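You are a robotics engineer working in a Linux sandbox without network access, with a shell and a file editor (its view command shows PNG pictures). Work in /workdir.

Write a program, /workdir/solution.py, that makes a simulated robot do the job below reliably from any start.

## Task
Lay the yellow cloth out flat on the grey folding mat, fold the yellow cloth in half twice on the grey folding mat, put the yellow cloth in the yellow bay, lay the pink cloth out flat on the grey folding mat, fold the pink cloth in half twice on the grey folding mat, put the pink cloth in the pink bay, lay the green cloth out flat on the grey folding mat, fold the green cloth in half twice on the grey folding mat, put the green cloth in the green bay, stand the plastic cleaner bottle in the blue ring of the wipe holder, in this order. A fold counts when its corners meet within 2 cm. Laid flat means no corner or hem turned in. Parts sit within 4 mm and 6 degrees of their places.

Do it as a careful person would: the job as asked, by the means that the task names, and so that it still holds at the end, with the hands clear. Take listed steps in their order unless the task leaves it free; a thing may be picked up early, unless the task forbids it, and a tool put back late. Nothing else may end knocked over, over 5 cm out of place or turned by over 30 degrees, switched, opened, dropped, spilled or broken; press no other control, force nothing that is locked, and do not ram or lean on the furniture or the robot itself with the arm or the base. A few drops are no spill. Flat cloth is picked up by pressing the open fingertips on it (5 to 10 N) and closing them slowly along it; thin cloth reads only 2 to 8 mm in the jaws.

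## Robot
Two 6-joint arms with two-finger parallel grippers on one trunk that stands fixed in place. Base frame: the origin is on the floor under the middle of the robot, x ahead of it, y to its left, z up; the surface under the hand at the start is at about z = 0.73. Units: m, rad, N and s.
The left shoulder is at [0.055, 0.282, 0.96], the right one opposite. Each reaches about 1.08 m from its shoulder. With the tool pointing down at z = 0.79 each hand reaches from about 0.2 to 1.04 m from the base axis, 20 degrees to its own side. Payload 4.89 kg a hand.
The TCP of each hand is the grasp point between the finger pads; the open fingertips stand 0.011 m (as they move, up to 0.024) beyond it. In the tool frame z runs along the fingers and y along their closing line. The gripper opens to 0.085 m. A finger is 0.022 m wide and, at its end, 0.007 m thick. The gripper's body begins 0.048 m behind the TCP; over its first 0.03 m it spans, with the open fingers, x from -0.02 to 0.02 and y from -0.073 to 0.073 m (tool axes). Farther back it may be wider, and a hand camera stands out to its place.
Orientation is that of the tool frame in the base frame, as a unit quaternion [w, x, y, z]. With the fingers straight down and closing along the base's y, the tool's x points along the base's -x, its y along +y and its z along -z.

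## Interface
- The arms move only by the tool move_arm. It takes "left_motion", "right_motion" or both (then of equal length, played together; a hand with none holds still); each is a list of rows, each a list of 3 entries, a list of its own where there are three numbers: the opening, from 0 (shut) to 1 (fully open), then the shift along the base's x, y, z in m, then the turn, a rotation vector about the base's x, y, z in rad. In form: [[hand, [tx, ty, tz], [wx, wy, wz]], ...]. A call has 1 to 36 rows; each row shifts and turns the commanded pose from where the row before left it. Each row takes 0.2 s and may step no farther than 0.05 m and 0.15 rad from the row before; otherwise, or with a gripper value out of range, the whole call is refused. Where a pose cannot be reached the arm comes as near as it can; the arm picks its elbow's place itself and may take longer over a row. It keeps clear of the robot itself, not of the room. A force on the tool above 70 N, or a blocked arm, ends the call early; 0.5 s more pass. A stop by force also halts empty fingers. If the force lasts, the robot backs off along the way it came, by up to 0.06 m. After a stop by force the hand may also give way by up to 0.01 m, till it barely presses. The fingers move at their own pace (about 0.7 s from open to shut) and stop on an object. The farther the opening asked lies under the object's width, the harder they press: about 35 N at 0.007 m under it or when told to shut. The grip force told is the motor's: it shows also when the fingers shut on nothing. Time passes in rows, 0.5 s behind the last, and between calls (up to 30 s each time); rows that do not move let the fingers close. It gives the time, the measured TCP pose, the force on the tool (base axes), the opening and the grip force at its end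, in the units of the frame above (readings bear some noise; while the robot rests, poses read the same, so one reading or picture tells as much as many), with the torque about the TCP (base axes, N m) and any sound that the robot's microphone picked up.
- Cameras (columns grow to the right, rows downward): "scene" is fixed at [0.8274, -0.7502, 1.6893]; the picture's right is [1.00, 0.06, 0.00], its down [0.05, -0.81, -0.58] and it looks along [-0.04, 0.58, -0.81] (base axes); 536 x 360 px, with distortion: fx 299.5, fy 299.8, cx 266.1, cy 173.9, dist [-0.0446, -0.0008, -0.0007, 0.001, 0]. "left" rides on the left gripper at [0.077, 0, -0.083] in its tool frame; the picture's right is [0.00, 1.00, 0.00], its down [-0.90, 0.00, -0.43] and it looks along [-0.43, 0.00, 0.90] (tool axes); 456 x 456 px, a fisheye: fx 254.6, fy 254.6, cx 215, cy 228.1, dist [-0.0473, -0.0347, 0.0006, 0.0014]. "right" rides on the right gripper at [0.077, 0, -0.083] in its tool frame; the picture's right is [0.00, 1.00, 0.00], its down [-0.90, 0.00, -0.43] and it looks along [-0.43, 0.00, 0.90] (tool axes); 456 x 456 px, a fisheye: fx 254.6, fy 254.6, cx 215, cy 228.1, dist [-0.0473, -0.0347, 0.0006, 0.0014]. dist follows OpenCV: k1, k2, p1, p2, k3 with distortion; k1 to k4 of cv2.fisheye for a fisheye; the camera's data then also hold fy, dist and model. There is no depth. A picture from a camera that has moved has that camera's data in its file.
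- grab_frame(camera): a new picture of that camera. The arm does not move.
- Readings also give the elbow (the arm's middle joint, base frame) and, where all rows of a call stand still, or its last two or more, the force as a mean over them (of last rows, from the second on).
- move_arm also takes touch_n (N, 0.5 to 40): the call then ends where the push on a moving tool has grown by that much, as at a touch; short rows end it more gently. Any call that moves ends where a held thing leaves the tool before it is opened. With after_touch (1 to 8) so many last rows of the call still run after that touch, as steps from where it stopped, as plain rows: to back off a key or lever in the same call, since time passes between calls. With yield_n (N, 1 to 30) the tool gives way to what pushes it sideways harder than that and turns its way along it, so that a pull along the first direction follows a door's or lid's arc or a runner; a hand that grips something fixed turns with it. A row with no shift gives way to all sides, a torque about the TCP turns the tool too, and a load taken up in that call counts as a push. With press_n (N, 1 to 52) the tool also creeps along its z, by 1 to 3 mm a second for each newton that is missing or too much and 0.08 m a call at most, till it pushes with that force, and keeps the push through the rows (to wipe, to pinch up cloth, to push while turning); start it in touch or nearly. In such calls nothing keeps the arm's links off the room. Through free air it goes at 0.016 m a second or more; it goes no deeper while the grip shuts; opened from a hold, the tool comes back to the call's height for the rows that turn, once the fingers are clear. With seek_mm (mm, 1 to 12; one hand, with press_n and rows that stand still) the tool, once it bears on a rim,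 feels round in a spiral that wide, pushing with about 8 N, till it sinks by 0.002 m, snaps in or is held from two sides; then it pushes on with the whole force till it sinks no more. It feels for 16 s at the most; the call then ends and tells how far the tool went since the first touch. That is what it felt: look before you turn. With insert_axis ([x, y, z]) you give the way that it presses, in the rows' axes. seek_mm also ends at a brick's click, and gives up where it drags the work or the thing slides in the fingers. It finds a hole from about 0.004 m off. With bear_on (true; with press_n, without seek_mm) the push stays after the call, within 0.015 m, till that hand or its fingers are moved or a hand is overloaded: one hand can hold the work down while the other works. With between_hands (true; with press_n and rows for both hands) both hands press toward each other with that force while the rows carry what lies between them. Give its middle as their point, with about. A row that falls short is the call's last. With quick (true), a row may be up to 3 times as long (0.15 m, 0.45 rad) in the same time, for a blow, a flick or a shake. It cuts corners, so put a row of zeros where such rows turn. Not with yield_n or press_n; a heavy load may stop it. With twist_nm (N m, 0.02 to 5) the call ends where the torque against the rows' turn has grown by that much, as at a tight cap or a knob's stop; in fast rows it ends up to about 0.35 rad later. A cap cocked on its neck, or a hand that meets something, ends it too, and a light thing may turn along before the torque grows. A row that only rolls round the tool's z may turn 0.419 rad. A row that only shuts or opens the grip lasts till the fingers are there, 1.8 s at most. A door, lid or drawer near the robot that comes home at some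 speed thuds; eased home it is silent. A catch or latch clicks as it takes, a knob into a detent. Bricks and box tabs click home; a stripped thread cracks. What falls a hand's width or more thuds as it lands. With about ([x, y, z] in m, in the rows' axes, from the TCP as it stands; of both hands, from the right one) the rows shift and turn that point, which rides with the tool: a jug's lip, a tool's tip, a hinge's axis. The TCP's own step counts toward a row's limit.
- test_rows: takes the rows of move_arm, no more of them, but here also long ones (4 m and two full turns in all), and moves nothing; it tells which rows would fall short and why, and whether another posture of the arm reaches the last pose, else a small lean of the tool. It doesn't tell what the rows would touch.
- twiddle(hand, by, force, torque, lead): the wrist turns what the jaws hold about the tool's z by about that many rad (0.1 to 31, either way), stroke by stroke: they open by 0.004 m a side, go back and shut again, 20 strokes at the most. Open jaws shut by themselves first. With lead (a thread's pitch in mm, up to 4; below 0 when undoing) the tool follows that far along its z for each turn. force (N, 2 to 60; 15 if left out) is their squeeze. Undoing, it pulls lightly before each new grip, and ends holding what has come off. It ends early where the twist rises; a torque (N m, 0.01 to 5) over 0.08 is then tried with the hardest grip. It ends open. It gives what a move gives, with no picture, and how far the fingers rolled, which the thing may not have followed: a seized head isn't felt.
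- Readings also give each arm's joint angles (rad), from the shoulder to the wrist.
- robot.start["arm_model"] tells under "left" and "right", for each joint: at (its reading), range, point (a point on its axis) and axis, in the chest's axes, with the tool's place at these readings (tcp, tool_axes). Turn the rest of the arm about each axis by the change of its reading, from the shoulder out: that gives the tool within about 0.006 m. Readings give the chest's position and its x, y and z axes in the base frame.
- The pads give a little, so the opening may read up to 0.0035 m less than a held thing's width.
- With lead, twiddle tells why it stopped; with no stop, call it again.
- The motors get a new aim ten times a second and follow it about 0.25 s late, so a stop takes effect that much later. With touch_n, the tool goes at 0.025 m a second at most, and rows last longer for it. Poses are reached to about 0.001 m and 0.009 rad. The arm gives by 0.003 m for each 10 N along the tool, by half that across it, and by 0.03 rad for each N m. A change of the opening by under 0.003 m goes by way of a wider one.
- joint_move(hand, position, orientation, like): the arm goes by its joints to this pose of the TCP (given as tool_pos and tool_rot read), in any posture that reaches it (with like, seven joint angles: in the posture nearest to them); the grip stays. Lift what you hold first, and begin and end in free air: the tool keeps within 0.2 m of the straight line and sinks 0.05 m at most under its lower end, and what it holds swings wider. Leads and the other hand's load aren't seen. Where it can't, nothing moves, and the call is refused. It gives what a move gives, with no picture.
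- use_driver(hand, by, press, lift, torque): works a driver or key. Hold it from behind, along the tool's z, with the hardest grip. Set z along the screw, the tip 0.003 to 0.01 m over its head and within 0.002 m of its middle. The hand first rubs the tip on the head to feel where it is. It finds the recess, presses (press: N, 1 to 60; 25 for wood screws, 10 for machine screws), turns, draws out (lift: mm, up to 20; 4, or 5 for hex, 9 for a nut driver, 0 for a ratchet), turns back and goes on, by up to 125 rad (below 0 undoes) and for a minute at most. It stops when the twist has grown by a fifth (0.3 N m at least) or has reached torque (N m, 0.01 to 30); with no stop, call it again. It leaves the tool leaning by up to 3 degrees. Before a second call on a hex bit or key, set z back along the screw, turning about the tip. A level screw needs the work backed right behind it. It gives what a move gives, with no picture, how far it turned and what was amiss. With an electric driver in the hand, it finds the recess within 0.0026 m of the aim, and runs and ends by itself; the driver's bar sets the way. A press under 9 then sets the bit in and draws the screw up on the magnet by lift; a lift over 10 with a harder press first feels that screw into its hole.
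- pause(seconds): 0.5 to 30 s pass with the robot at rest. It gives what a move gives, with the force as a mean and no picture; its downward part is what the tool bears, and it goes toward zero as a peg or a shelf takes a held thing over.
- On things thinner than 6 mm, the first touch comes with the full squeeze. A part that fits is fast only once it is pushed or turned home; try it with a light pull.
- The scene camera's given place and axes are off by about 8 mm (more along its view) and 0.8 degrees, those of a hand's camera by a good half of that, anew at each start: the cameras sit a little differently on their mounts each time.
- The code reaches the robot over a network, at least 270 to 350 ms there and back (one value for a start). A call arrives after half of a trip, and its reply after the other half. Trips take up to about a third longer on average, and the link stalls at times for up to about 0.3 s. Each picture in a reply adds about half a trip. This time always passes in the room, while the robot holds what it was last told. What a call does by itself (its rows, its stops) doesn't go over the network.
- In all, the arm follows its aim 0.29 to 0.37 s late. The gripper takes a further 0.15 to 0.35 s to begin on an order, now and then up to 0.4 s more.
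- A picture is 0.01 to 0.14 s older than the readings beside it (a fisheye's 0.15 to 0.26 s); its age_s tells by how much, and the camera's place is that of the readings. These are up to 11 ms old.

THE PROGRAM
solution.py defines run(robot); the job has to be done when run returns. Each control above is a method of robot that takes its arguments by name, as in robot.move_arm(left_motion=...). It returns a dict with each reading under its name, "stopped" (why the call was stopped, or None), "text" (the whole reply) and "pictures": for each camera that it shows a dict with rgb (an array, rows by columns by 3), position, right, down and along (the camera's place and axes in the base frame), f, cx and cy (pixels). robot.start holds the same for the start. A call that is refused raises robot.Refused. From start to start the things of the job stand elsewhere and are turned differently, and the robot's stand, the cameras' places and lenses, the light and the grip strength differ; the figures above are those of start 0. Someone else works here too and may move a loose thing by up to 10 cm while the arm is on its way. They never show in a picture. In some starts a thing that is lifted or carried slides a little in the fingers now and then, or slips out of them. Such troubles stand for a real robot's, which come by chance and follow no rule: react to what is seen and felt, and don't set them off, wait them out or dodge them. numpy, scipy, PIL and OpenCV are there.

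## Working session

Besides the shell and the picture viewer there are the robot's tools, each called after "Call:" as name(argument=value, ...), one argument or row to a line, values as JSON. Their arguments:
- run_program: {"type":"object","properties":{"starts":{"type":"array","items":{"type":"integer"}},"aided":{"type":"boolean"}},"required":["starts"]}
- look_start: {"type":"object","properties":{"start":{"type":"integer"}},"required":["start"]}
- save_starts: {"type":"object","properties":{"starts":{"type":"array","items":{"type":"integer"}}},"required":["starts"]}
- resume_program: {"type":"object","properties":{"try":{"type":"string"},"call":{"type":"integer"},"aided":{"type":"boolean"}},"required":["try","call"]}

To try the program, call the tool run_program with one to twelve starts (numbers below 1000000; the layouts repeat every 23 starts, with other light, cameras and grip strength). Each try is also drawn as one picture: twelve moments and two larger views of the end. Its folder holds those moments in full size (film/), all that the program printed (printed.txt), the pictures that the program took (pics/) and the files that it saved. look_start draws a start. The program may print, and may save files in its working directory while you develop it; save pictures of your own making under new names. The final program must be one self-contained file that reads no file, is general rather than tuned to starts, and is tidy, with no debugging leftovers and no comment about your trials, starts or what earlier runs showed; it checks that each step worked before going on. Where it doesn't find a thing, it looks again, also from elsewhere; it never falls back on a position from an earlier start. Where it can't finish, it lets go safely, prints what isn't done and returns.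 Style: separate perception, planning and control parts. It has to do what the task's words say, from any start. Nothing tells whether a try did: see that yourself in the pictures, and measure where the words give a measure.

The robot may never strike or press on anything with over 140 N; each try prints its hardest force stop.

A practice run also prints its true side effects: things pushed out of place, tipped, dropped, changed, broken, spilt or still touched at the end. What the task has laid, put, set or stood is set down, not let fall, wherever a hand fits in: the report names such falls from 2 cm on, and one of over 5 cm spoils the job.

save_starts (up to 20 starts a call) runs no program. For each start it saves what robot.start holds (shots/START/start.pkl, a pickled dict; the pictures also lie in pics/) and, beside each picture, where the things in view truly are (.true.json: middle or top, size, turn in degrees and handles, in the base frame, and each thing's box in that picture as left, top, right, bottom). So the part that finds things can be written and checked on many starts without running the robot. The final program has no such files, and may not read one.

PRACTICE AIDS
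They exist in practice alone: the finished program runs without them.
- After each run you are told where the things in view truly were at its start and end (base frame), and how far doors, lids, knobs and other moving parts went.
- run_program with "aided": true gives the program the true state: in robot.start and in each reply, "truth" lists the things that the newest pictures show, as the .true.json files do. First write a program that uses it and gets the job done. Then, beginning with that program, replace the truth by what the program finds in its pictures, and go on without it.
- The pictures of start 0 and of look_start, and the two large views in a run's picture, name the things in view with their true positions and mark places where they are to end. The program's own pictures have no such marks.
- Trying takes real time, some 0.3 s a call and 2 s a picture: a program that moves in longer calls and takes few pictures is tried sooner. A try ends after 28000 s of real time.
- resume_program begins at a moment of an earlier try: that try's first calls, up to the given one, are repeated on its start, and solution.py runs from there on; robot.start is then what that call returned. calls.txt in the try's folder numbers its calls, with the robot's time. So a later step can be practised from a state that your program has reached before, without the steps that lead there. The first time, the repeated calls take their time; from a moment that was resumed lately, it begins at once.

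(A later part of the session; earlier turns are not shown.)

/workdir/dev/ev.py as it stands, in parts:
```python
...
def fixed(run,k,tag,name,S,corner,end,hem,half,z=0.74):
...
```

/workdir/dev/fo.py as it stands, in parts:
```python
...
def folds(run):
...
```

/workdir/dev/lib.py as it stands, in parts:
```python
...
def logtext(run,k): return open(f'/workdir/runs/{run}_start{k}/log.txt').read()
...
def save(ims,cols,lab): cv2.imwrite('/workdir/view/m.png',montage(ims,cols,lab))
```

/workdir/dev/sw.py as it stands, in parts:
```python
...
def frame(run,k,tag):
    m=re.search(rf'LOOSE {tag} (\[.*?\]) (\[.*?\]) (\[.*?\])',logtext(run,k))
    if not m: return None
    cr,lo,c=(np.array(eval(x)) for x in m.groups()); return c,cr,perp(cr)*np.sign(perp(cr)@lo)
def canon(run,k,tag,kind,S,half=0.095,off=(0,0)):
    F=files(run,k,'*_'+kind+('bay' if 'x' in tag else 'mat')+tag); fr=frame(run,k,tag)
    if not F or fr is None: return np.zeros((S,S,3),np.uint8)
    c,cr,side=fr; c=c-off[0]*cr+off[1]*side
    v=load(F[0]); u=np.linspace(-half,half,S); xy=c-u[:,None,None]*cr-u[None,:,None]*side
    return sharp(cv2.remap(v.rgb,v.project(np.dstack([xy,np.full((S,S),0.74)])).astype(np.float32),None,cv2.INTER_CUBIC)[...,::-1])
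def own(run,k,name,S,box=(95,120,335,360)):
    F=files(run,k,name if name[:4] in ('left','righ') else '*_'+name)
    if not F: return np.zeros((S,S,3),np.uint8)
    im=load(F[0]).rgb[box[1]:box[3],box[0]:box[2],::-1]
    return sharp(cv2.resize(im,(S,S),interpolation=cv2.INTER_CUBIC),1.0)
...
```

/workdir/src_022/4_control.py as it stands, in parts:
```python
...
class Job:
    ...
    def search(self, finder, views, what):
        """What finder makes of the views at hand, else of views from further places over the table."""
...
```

```bash
cd /workdir; for d in runs/022*; do echo == $d; cat $d/log*.txt $d/printed.txt 2>/dev/null | grep -E 'chosen (FO|EV|ST)|ENDS|QUART|SMOOTH|INBAY|STOWED' | sed -E 's/\{.*//' | cut -c1-130; done
```

```text
== runs/022_start131
chosen FO 
QUART -0.0079 0.0036 [0.0035, 0.0025, 0.0009, 0.0026] 0.9025 0.0117
ENDS [0.0, -42.4, -22.4] bottom 0.8279
chosen EV26 
QUART 0.0056 0.0088 [0.0082, 0.0064, 0.0023, 0.0031] 0.9412 0.1124
ENDS [24.0, -17.0, 4.0] bottom 0.8279
chosen FO 
QUART 0.0046 0.0065 [0.0026, 0.0061, 0.0007, 0.0022] 1.0186 0.0339
ENDS [0.0, -34.1, -16.1] bottom 0.8414
chosen EV18 
QUART 0.0021 0.0055 [0.0026, 0.0035, 0.0013, 0.0036] 0.9786 0.0751
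ENDS [0.0, -20.0, 0.0] bottom 0.8412
chosen EV8 
QUART 0.0013 0.0061 [0.003, 0.0032, 0.0031, 0.0027] 0.9705 0.0659
ENDS [1.1, 1.1, 1.1] bottom 0.8412
QUART 0.0013 0.0061 [0.003, 0.0032, 0.0031, 0.0027] 0.9705 0.0659
SMOOTH 0.0
chosen ST 
STOWED 0.918 0.0
SMOOTH 0.0
INBAY True True
== runs/022_start132
chosen FO 
QUART 0.0121 0.0109 [0.0033, 0.0141, 0.0012, 0.0015] 1.0814 0.1053
ENDS [0.0, -40.1, -20.1] bottom 0.8242
chosen EV24 
QUART 0.014 0.0108 [0.0038, 0.0143, 0.0028, 0.0009] 1.0542 0.1427
ENDS [13.2, -9.0, 4.0] bottom 0.8242
chosen FO 
QUART 0.0111 0.0136 [0.0048, 0.0116, 0.0008, 0.0008] 1.0736 0.0828
ENDS [0.0, -54.0, -17.0] bottom 0.8289
chosen EV38 
QUART -0.0026 0.0158 [0.0001, 0.0189, 0.0116, 0.0015] 0.9834 0.1772
chosen FO 
QUART 0.0181 0.0059 [0.004, 0.0064, 0.0013, 0.0026] 1.1095 0.0399
ENDS [0.0, -65.2, -29.7] bottom 0.8345
chosen EV49 
QUART 0.0077 0.0066 [0.0037, 0.0052, 0.0015, 0.0019] 0.9892 0.0782
ENDS [8.6, -11.5, 4.0] bottom 0.8345
chosen EV5 
QUART -0.0003 0.0056 [0.003, 0.0064, 0.0015, 0.003] 0.9463 0.0961
ENDS [8.1, 8.1, 8.1] bottom 0.8345
QUART -0.0003 0.0056 [0.003, 0.0064, 0.0015, 0.003] 0.9463 0.0961
SMOOTH 0.0066
chosen ST 
STOWED 0.9313 0.0
SMOOTH 0.0
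INBAY True True
== runs/022_start133
chosen FO 
QUART 0.0059 0.0034 [0.0033, 0.0032, 0.0023, 0.0028] 1.0102 0.0327
ENDS [0.0, -56.1, -19.1] bottom 0.8357
chosen EV40 
QUART 0.0119 0.0035 [0.0053, 0.0024, 0.0041, 0.0054] 0.9944 0.1344
ENDS [21.9, 1.0, 4.0] bottom 0.8357
chosen FO 
QUART 0.0089 0.006 [0.0014, 0.0109, 0.0021, 0.0019] 1.0424 0.0526
ENDS [0.0, -42.4, -18.4] bottom 0.8406
chosen EV26 
QUART 0.0097 0.006 [0.0016, 0.0063, 0.0102, 0.0047] 1.0042 0.0541
ENDS [10.4, -10.0, 4.0] bottom 0.8406
chosen EV4 
QUART 0.0095 0.0054 [0.0019, 0.0047, 0.0056, 0.0048] 1.0123 0.0451
ENDS [14.3, -1.0, 14.0] bottom 0.8406
== runs/022_start134
chosen FO 
QUART 0.0057 0.0098 [0.0033, 0.0112, 0.0075, 0.0043] 1.03 0.0796
ENDS [0.0, -52.1, -23.1] bottom 0.8333
chosen EV36 
QUART 0.0064 0.0075 [0.004, 0.0095, 0.0077, 0.0046] 0.9644 0.1688
ENDS [13.6, 4.0, 4.0] bottom 0.8333
chosen FO 
QUART 0.015 0.0038 [0.0037, 0.0079, 0.0008, 0.0045] 1.0742 0.0428
ENDS [0.0, -55.9, -22.4] bottom 0.8307
chosen EV40 
QUART 0.0085 0.0011 [0.0069, 0.0074, 0.0023, 0.01] 0.9828 0.1354
ENDS [14.8, 3.0, 4.0] bottom 0.8307
== runs/022_start135
chosen FO 
QUART 0.0082 0.0003 [0.0024, 0.0028, 0.0013, 0.0044] 1.0137 0.0374
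ENDS [0.0, -38.7, -24.2] bottom 0.8221
chosen EV23 
QUART 0.0127 0.0084 [0.0082, 0.0023, 0.0027, 0.0023] 0.9993 0.1747
ENDS [12.9, 4.0, 4.0] bottom 0.8221
QUART 0.0127 0.0084 [0.0082, 0.0023, 0.0027, 0.0023] 0.9993 0.1747
chosen FO 
chosen FO 
QUART 0.0159 0.004 [0.0016, 0.0118, 0.0014, 0.0056] 1.0504 0.1033
ENDS [0.0, -57.7, -20.7] bottom 0.8562
chosen EV42 
QUART 0.0146 0.0018 [0.0031, 0.0153, 0.0074, 0.0054] 1.0051 0.1337
ENDS [18.1, -14.5, 4.0] bottom 0.8562
== runs/022_start136
chosen FO 
QUART -0.0005 0.0029 [0.0026, 0.0029, 0.006, 0.0021] 0.9525 0.0422
ENDS [0.0, -22.4, -11.4] bottom 0.825
chosen EV9 
QUART 0.0042 0.0023 [0.0017, 0.0088, 0.0113, 0.0022] 0.9785 0.027
ENDS [7.4, -7.5, 6.5] bottom 0.825
QUART 0.0042 0.0023 [0.0017, 0.0088, 0.0113, 0.0022] 0.9785 0.027
SMOOTH 0.0191
chosen EV3 
QUART 0.0054 0.0022 [0.002, 0.0127, 0.0062, 0.002] 0.9838 0.0694
ENDS [13.3, 3.3, 13.3] bottom 0.825
chosen FO 
QUART 0.01 0.0012 [0.0038, 0.003, 0.0004, 0.0039] 1.0397 0.0656
ENDS [0.0, -57.8, -22.8] bottom 0.8297
chosen EV42 
QUART 0.0183 0.0045 [0.0067, 0.0089, 0.0039, 0.0093] 1.0117 0.1624
ENDS [28.8, -3.0, 4.0] bottom 0.8297
chosen FO 
QUART 0.015 0.0098 [0.0003, 0.0168, 0.0016, 0.0015] 1.0774 0.0928
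ENDS [0.0, -47.8, -17.3] bottom 0.8373
chosen EV32 
QUART 0.0194 0.0032 [0.0028, 0.0121, 0.008, 0.0034] 1.0531 0.0834
ENDS [17.3, -26.5, 4.0] bottom 0.8373
== runs/022_start137
chosen FO 
QUART 0.0084 0.0014 [0.0028, 0.0046, 0.0036, 0.0027] 1.0142 0.043
ENDS [0.0, -57.7, -21.7] bottom 0.8458
chosen EV42 
QUART 0.003 0.0025 [0.002, 0.0079, 0.0029, 0.0031] 0.9829 0.0187
ENDS [10.1, -3.0, 4.0] bottom 0.8458
QUART 0.003 0.0025 [0.002, 0.0079, 0.0029, 0.0031] 0.9829 0.0187
SMOOTH 0.0
chosen EV1 
QUART 0.0108 0.0012 [0.0018, 0.0065, 0.0038, 0.0021] 1.0277 0.0388
ENDS [20.9, 12.2, 18.2] bottom 0.8458
== runs/022_start138
chosen FO 
QUART 0.0152 0.0008 [0.0037, 0.0049, 0.0008, 0.0036] 1.0747 0.0469
ENDS [0.0, -61.4, -26.4] bottom 0.8389
chosen EV45 
QUART 0.0135 0.0055 [0.008, 0.0052, 0.0022, 0.0043] 0.9907 0.1656
ENDS [17.0, 3.0, 4.0] bottom 0.8389
chosen FO 
QUART 0.0082 0.0068 [0.0031, 0.0108, 0.0021, 0.0012] 1.0313 0.0752
ENDS [0.0, -44.7, -20.7] bottom 0.8263
chosen EV29 
QUART 0.0081 0.0062 [0.0071, 0.0128, 0.0027, 0.0033] 1.012 0.114
ENDS [9.3, 0.0, 4.0] bottom 0.8263
QUART 0.0081 0.0062 [0.0071, 0.0128, 0.0027, 0.0033] 1.012 0.114
SMOOTH 0.01
chosen ST 
STOWED 0.9658 0.0
SMOOTH 0.0
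INBAY True True
== runs/022_start139
chosen FO 
QUART 0.002 0.0037 [0.0009, 0.0035, 0.0017, 0.0019] 0.9996 0.0293
ENDS [0.0, -23.1, -10.1] bottom 0.8075
chosen EV9 
QUART 0.0002 0.0049 [0.0011, 0.003, 0.0028, 0.0022] 0.9849 0.0426
ENDS [0.0, -8.5, 0.0] bottom 0.8073
QUART 0.0002 0.0049 [0.0011, 0.003, 0.0028, 0.0022] 0.9849 0.0426
SMOOTH 0.0
chosen ST 
STOWED 0.9032 0.0
SMOOTH 0.0
INBAY True True
chosen FO 
QUART 0.0079 -0.0001 [0.0021, 0.0026, 0.0003, 0.0019] 1.0186 0.0382
ENDS [0.0, -35.4, -20.9] bottom 0.8143
chosen EV19 
QUART 0.0043 0.0021 [0.0045, 0.0039, 0.0032, 0.0015] 0.9979 0.0531
ENDS [2.9, -7.1, 2.9] bottom 0.8143
QUART 0.0043 0.0021 [0.0045, 0.0039, 0.0032, 0.0015] 0.9979 0.0531
SMOOTH 0.0
chosen EV3 
QUART 0.004 0.0025 [0.0044, 0.0039, 0.0034, 0.0016] 1.0021 0.0465
ENDS [3.3, -24.2, 3.3] bottom 0.8143
chosen EV10 
QUART 0.0072 0.0048 [0.0047, 0.0044, 0.0038, 0.0017] 1.0057 0.0639
ENDS [8.1, 3.0, 5.5] bottom 0.8143
QUART 0.0072 0.0048 [0.0047, 0.0044, 0.0038, 0.0017] 1.0057 0.0639
SMOOTH 0.0
chosen ST 
STOWED 0.937 0.0
SMOOTH 0.0
INBAY True True
== runs/022_start140
chosen FO 
QUART 0.0055 0.0053 [0.0025, 0.0049, 0.0014, 0.0014] 1.0265 0.0392
ENDS [0.0, -42.8, -14.8] bottom 0.8213
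chosen EV27 
QUART 0.0088 0.0056 [0.0057, 0.0082, 0.0016, 0.005] 0.9908 0.1178
ENDS [12.7, -1.0, 4.0] bottom 0.8213
QUART 0.0088 0.0056 [0.0057, 0.0082, 0.0016, 0.005] 0.9908 0.1178
SMOOTH 0.0
chosen EV0 
QUART 0.0086 0.0054 [0.0052, 0.0064, 0.0057, 0.0042] 1.0161 0.1166
ENDS [18.5, 14.5, 18.5] bottom 0.8213
chosen FO 
QUART 0.006 0.0077 [0.0034, 0.0066, 0.0011, 0.0026] 1.022 0.0393
ENDS [0.0, -42.5, -19.5] bottom 0.8288
chosen EV26 
QUART 0.0036 0.0112 [0.0021, 0.0073, 0.0012, 0.0036] 0.9824 0.0649
ENDS [4.3, -33.0, 4.0] bottom 0.8288
chosen EV17 
QUART 0.0043 0.0098 [0.0027, 0.0039, 0.0081, 0.0033] 0.9807 0.1029
ENDS [17.2, -13.0, 4.0] bottom 0.8288
== runs/022_start141
chosen FO 
QUART 0.0064 0.0029 [0.0026, 0.0053, 0.0004, 0.0026] 0.9887 0.0542
ENDS [0.0, -24.6, -14.6] bottom 0.8373
chosen EV10 
QUART 0.0047 0.0014 [0.002, 0.0071, 0.0003, 0.002] 0.9783 0.0258
ENDS [1.5, -14.5, 1.5] bottom 0.8373
QUART 0.0047 0.0014 [0.002, 0.0071, 0.0003, 0.002] 0.9783 0.0258
SMOOTH 0.0
chosen EV6 
QUART 0.0046 0.002 [0.002, 0.0075, 0.0004, 0.0023] 0.9764 0.0237
ENDS [1.0, -15.0, 1.0] bottom 0.8373
QUART 0.0046 0.002 [0.002, 0.0075, 0.0004, 0.0023] 0.9764 0.0237
SMOOTH 0.0
chosen ST 
STOWED 0.9833 0.0
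SMOOTH 0.0
INBAY True True
chosen FO 
QUART -0.0061 0.0057 [0.0037, 0.0052, 0.0016, 0.0016] 0.9226 0.0522
ENDS [0.0, -26.8, -18.8] bottom 0.8295
chosen EV11 
QUART -0.0051 0.0055 [0.0005, 0.0079, 0.0014, 0.0001] 0.9216 0.1062
ENDS [0.0, -1.0, 0.0] bottom 0.8288
QUART -0.0051 0.0055 [0.0005, 0.0079, 0.0014, 0.0001] 0.9216 0.1062
SMOOTH 0.0
chosen ST 
STOWED 0.8699 0.0
SMOOTH 0.0019
INBAY True True
== runs/022_start142
chosen FO 
QUART 0.0078 0.0091 [0.0036, 0.0044, 0.0017, 0.0018] 1.0534 0.0572
ENDS [0.0, -49.8, -15.8] bottom 0.8284
chosen EV34 
QUART 0.0103 0.0079 [0.0045, 0.0108, 0.0018, 0.0004] 0.9951 0.1627
ENDS [18.0, -0.5, 4.0] bottom 0.8284
chosen FO 
```

```bash
cd /workdir; python3 dev/ev.py 022 0 10 300 l
```

```text
(no output)
```

View /workdir/view/m.png

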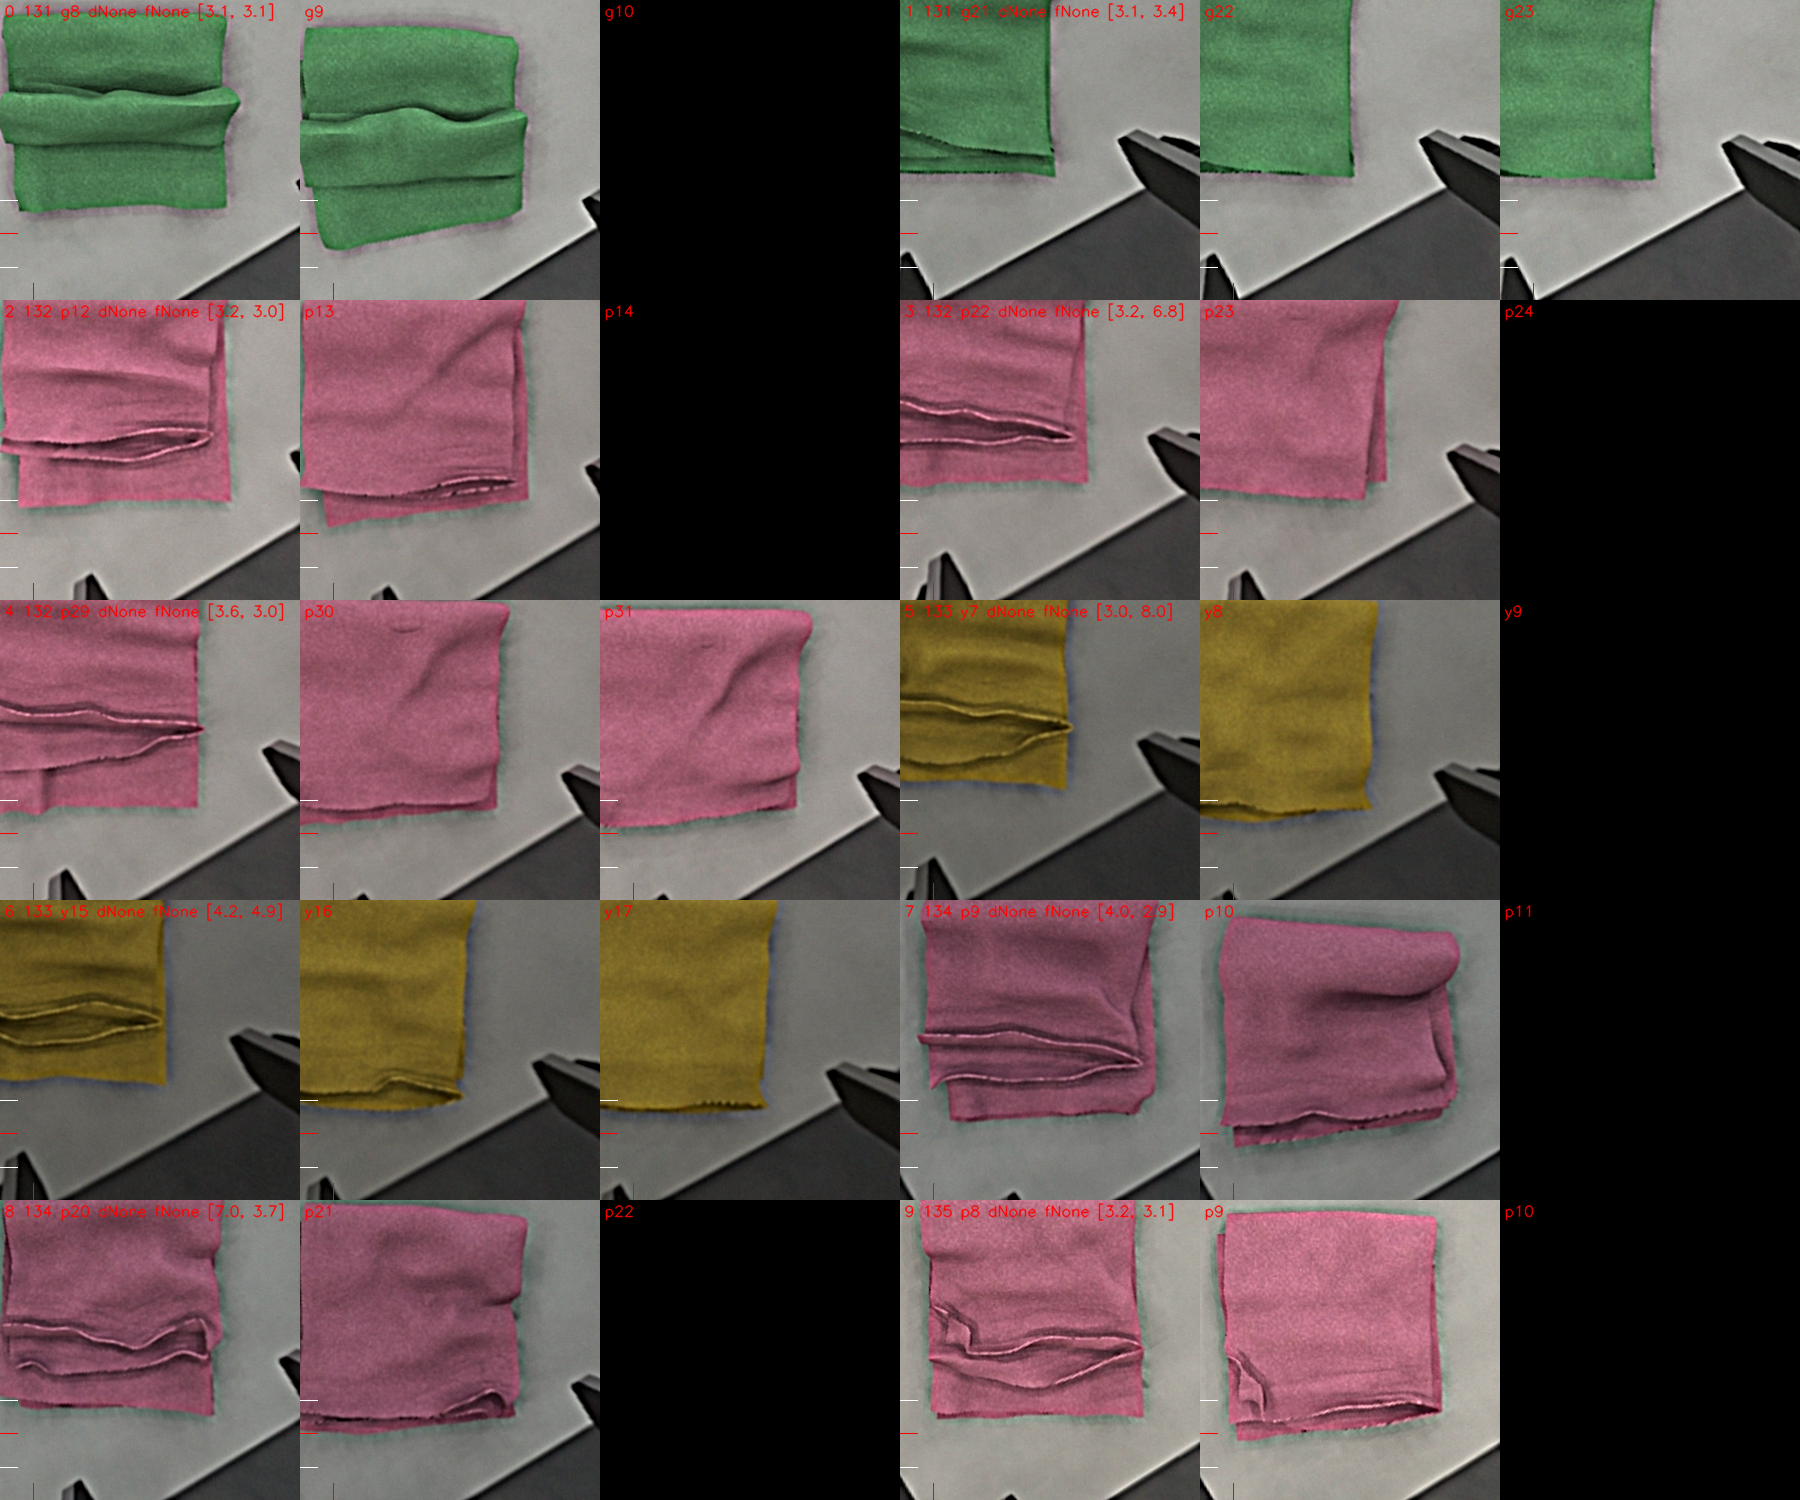

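```bash
cd /workdir; cat > dev/ev2.py <<'E'
"""python3 dev/ev2.py RUN lo hi S half: after FO and after each EV, in the frame of the bottom corner after FO"""
import sys; A3=sys.argv; sys.argv=['x']
exec(open('/workdir/dev/ev.py').read().split("if __name__=='__main__':\n    run=A2")[0])
def info2(run,r):
    k=r['k']; T=logtext(run,k); m=re.search(rf"QUAD {r['nxt']} (\[\[.*?\]\])",T); m2=re.search(rf"CORNER {r['nxt']} (\[.*?\])",T)
    if not m2: return None
    cc,cr,side=frame(run,k,r['nxt']); end=-cr
    Q=np.array(eval(m.group(1))); c=Q[np.argmax(Q@(end+side))]
    return c,end,side
if __name__=='__main__':
    run=A3[1]; lo,hi,S=map(int,A3[2:5]); half=float(A3[5]); ims=[];lab=[]
    for i,r in list(enumerate(folds(run)))[lo:hi]:
        I=info2(run,r)
        if I is None: continue
        k=r['k']; n=int(r['nxt'][1:]); T=logtext(run,k)
        for j in range(3):
            tag=r['nxt'][0]+str(n+j); ims.append(fixed(run,k,tag,'lmat',S,*I,half))
            lab.append('%d %s %s %s'%(i,k,tag,r['pinch'][-1]) if j==0 else tag)
    save(ims,6,lab)
E
python3 dev/ev2.py 022 0 10 300 0.09
```

```text
(no output)
```

View /workdir/view/m.png

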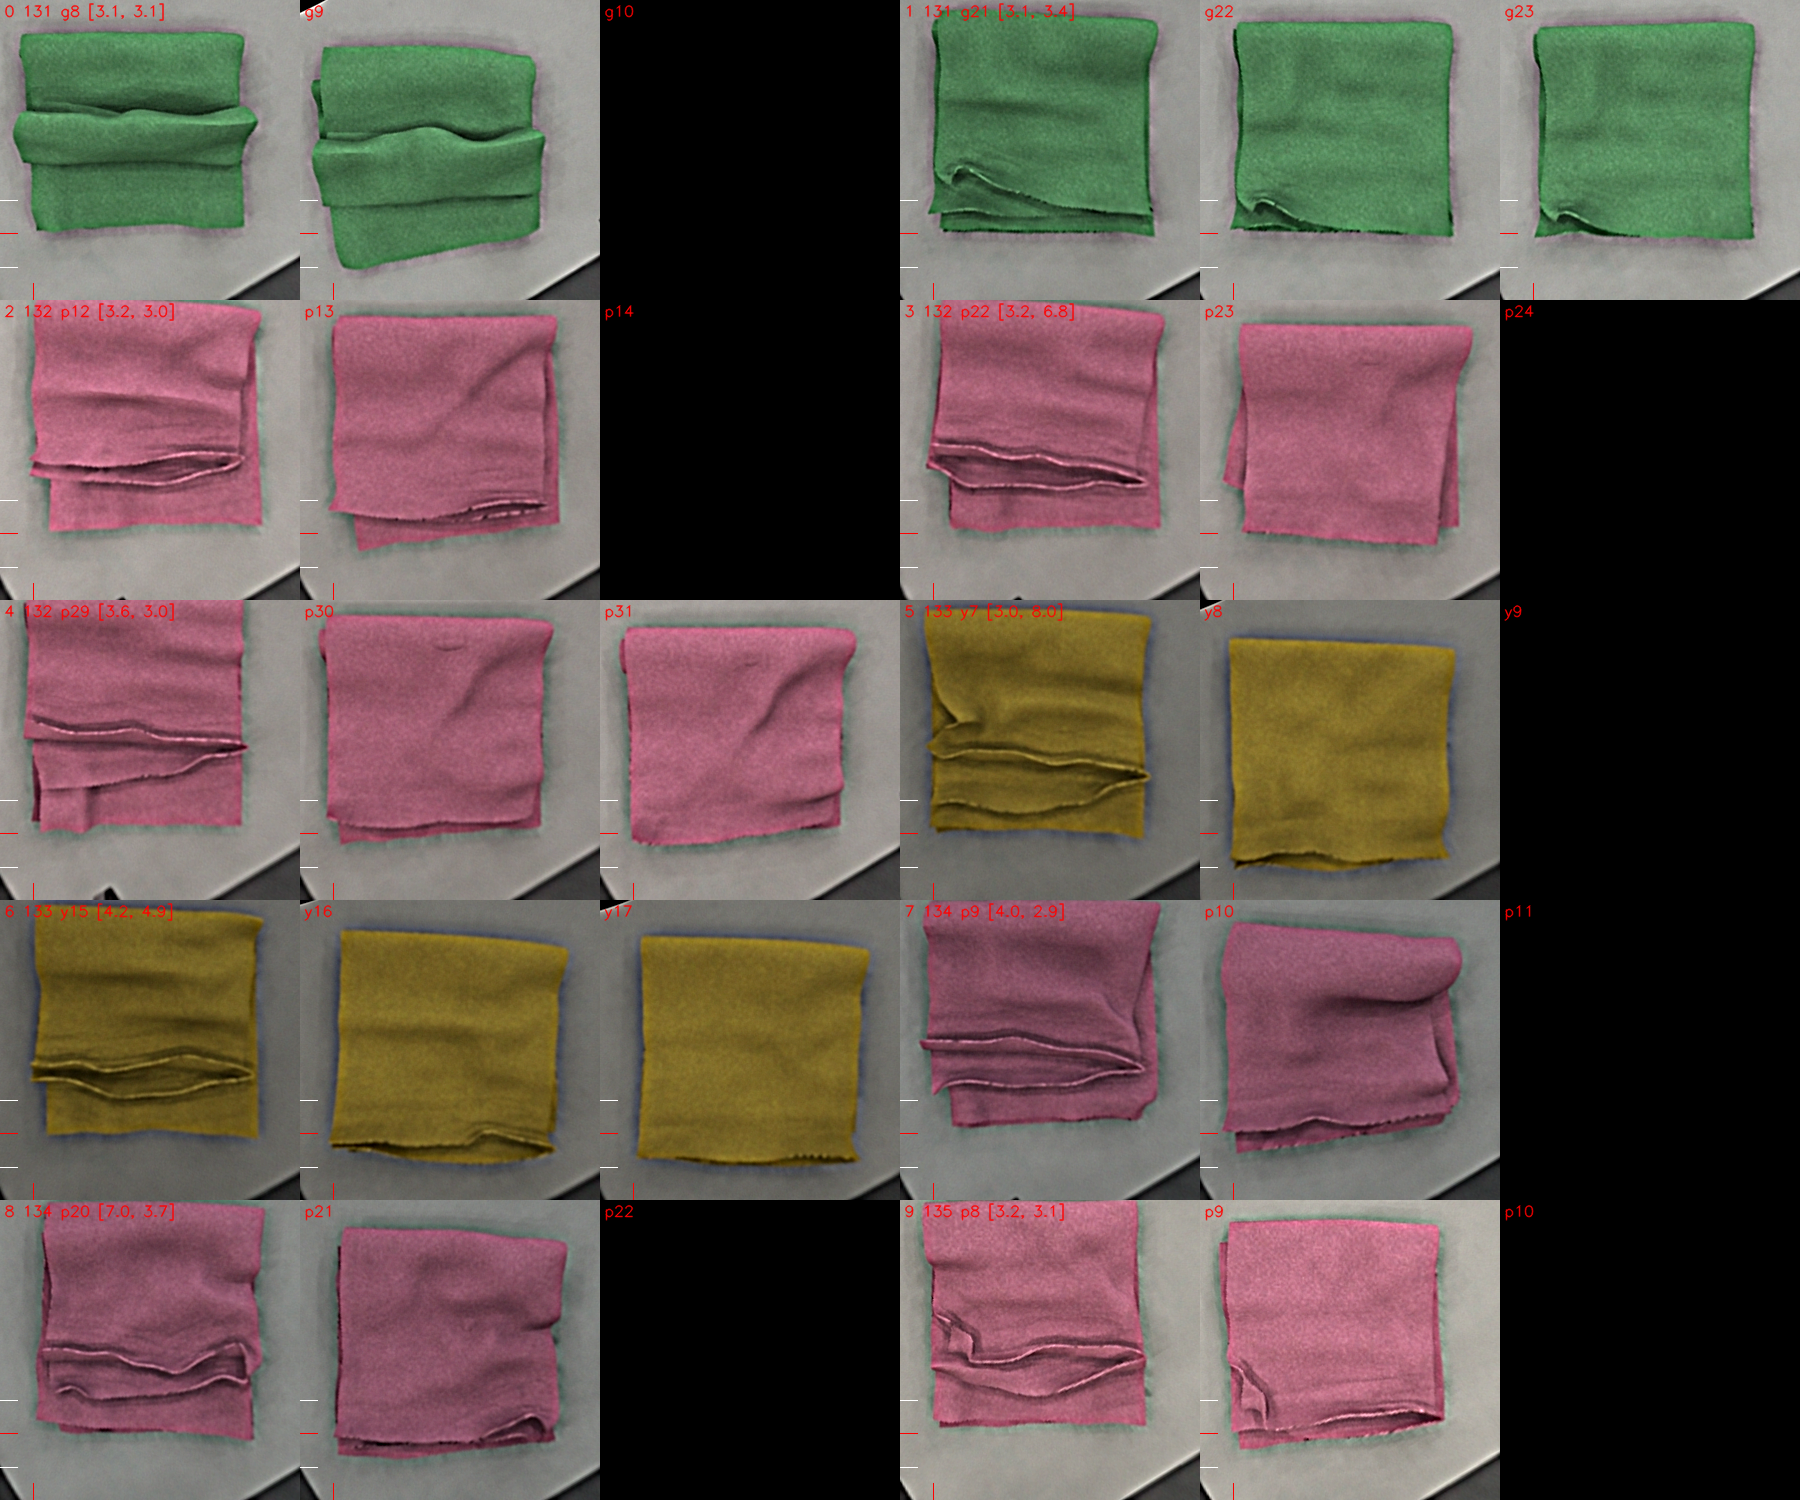

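```bash
cd /workdir; python3 dev/ev2.py 022 10 26 220 0.09; cp view/m.png view/m1.png; cat > dev/bay22.py <<'E'
import sys; A4=sys.argv; sys.argv=['x']
exec(open('/workdir/dev/fo.py').read().split("if __name__=='__main__':\n    run=ARG")[0])
run=A4[1]; ims=[];lab=[]
import glob
for d in sorted(glob.glob(f'/workdir/runs/{run}_start*')):
    k=int(d.split('start')[1]); T=logtext(run,k)
    for tag in re.findall(r'LOOSE (\w+x1) ',T):
        ims+= [canon(run,k,tag,'l',400), own(run,k,'kbay'+tag,400)]; lab+=['%d %s'%(k,tag),'']
save(ims,4,lab)
E
python3 dev/bay22.py 022
```

```text
(no output)
```

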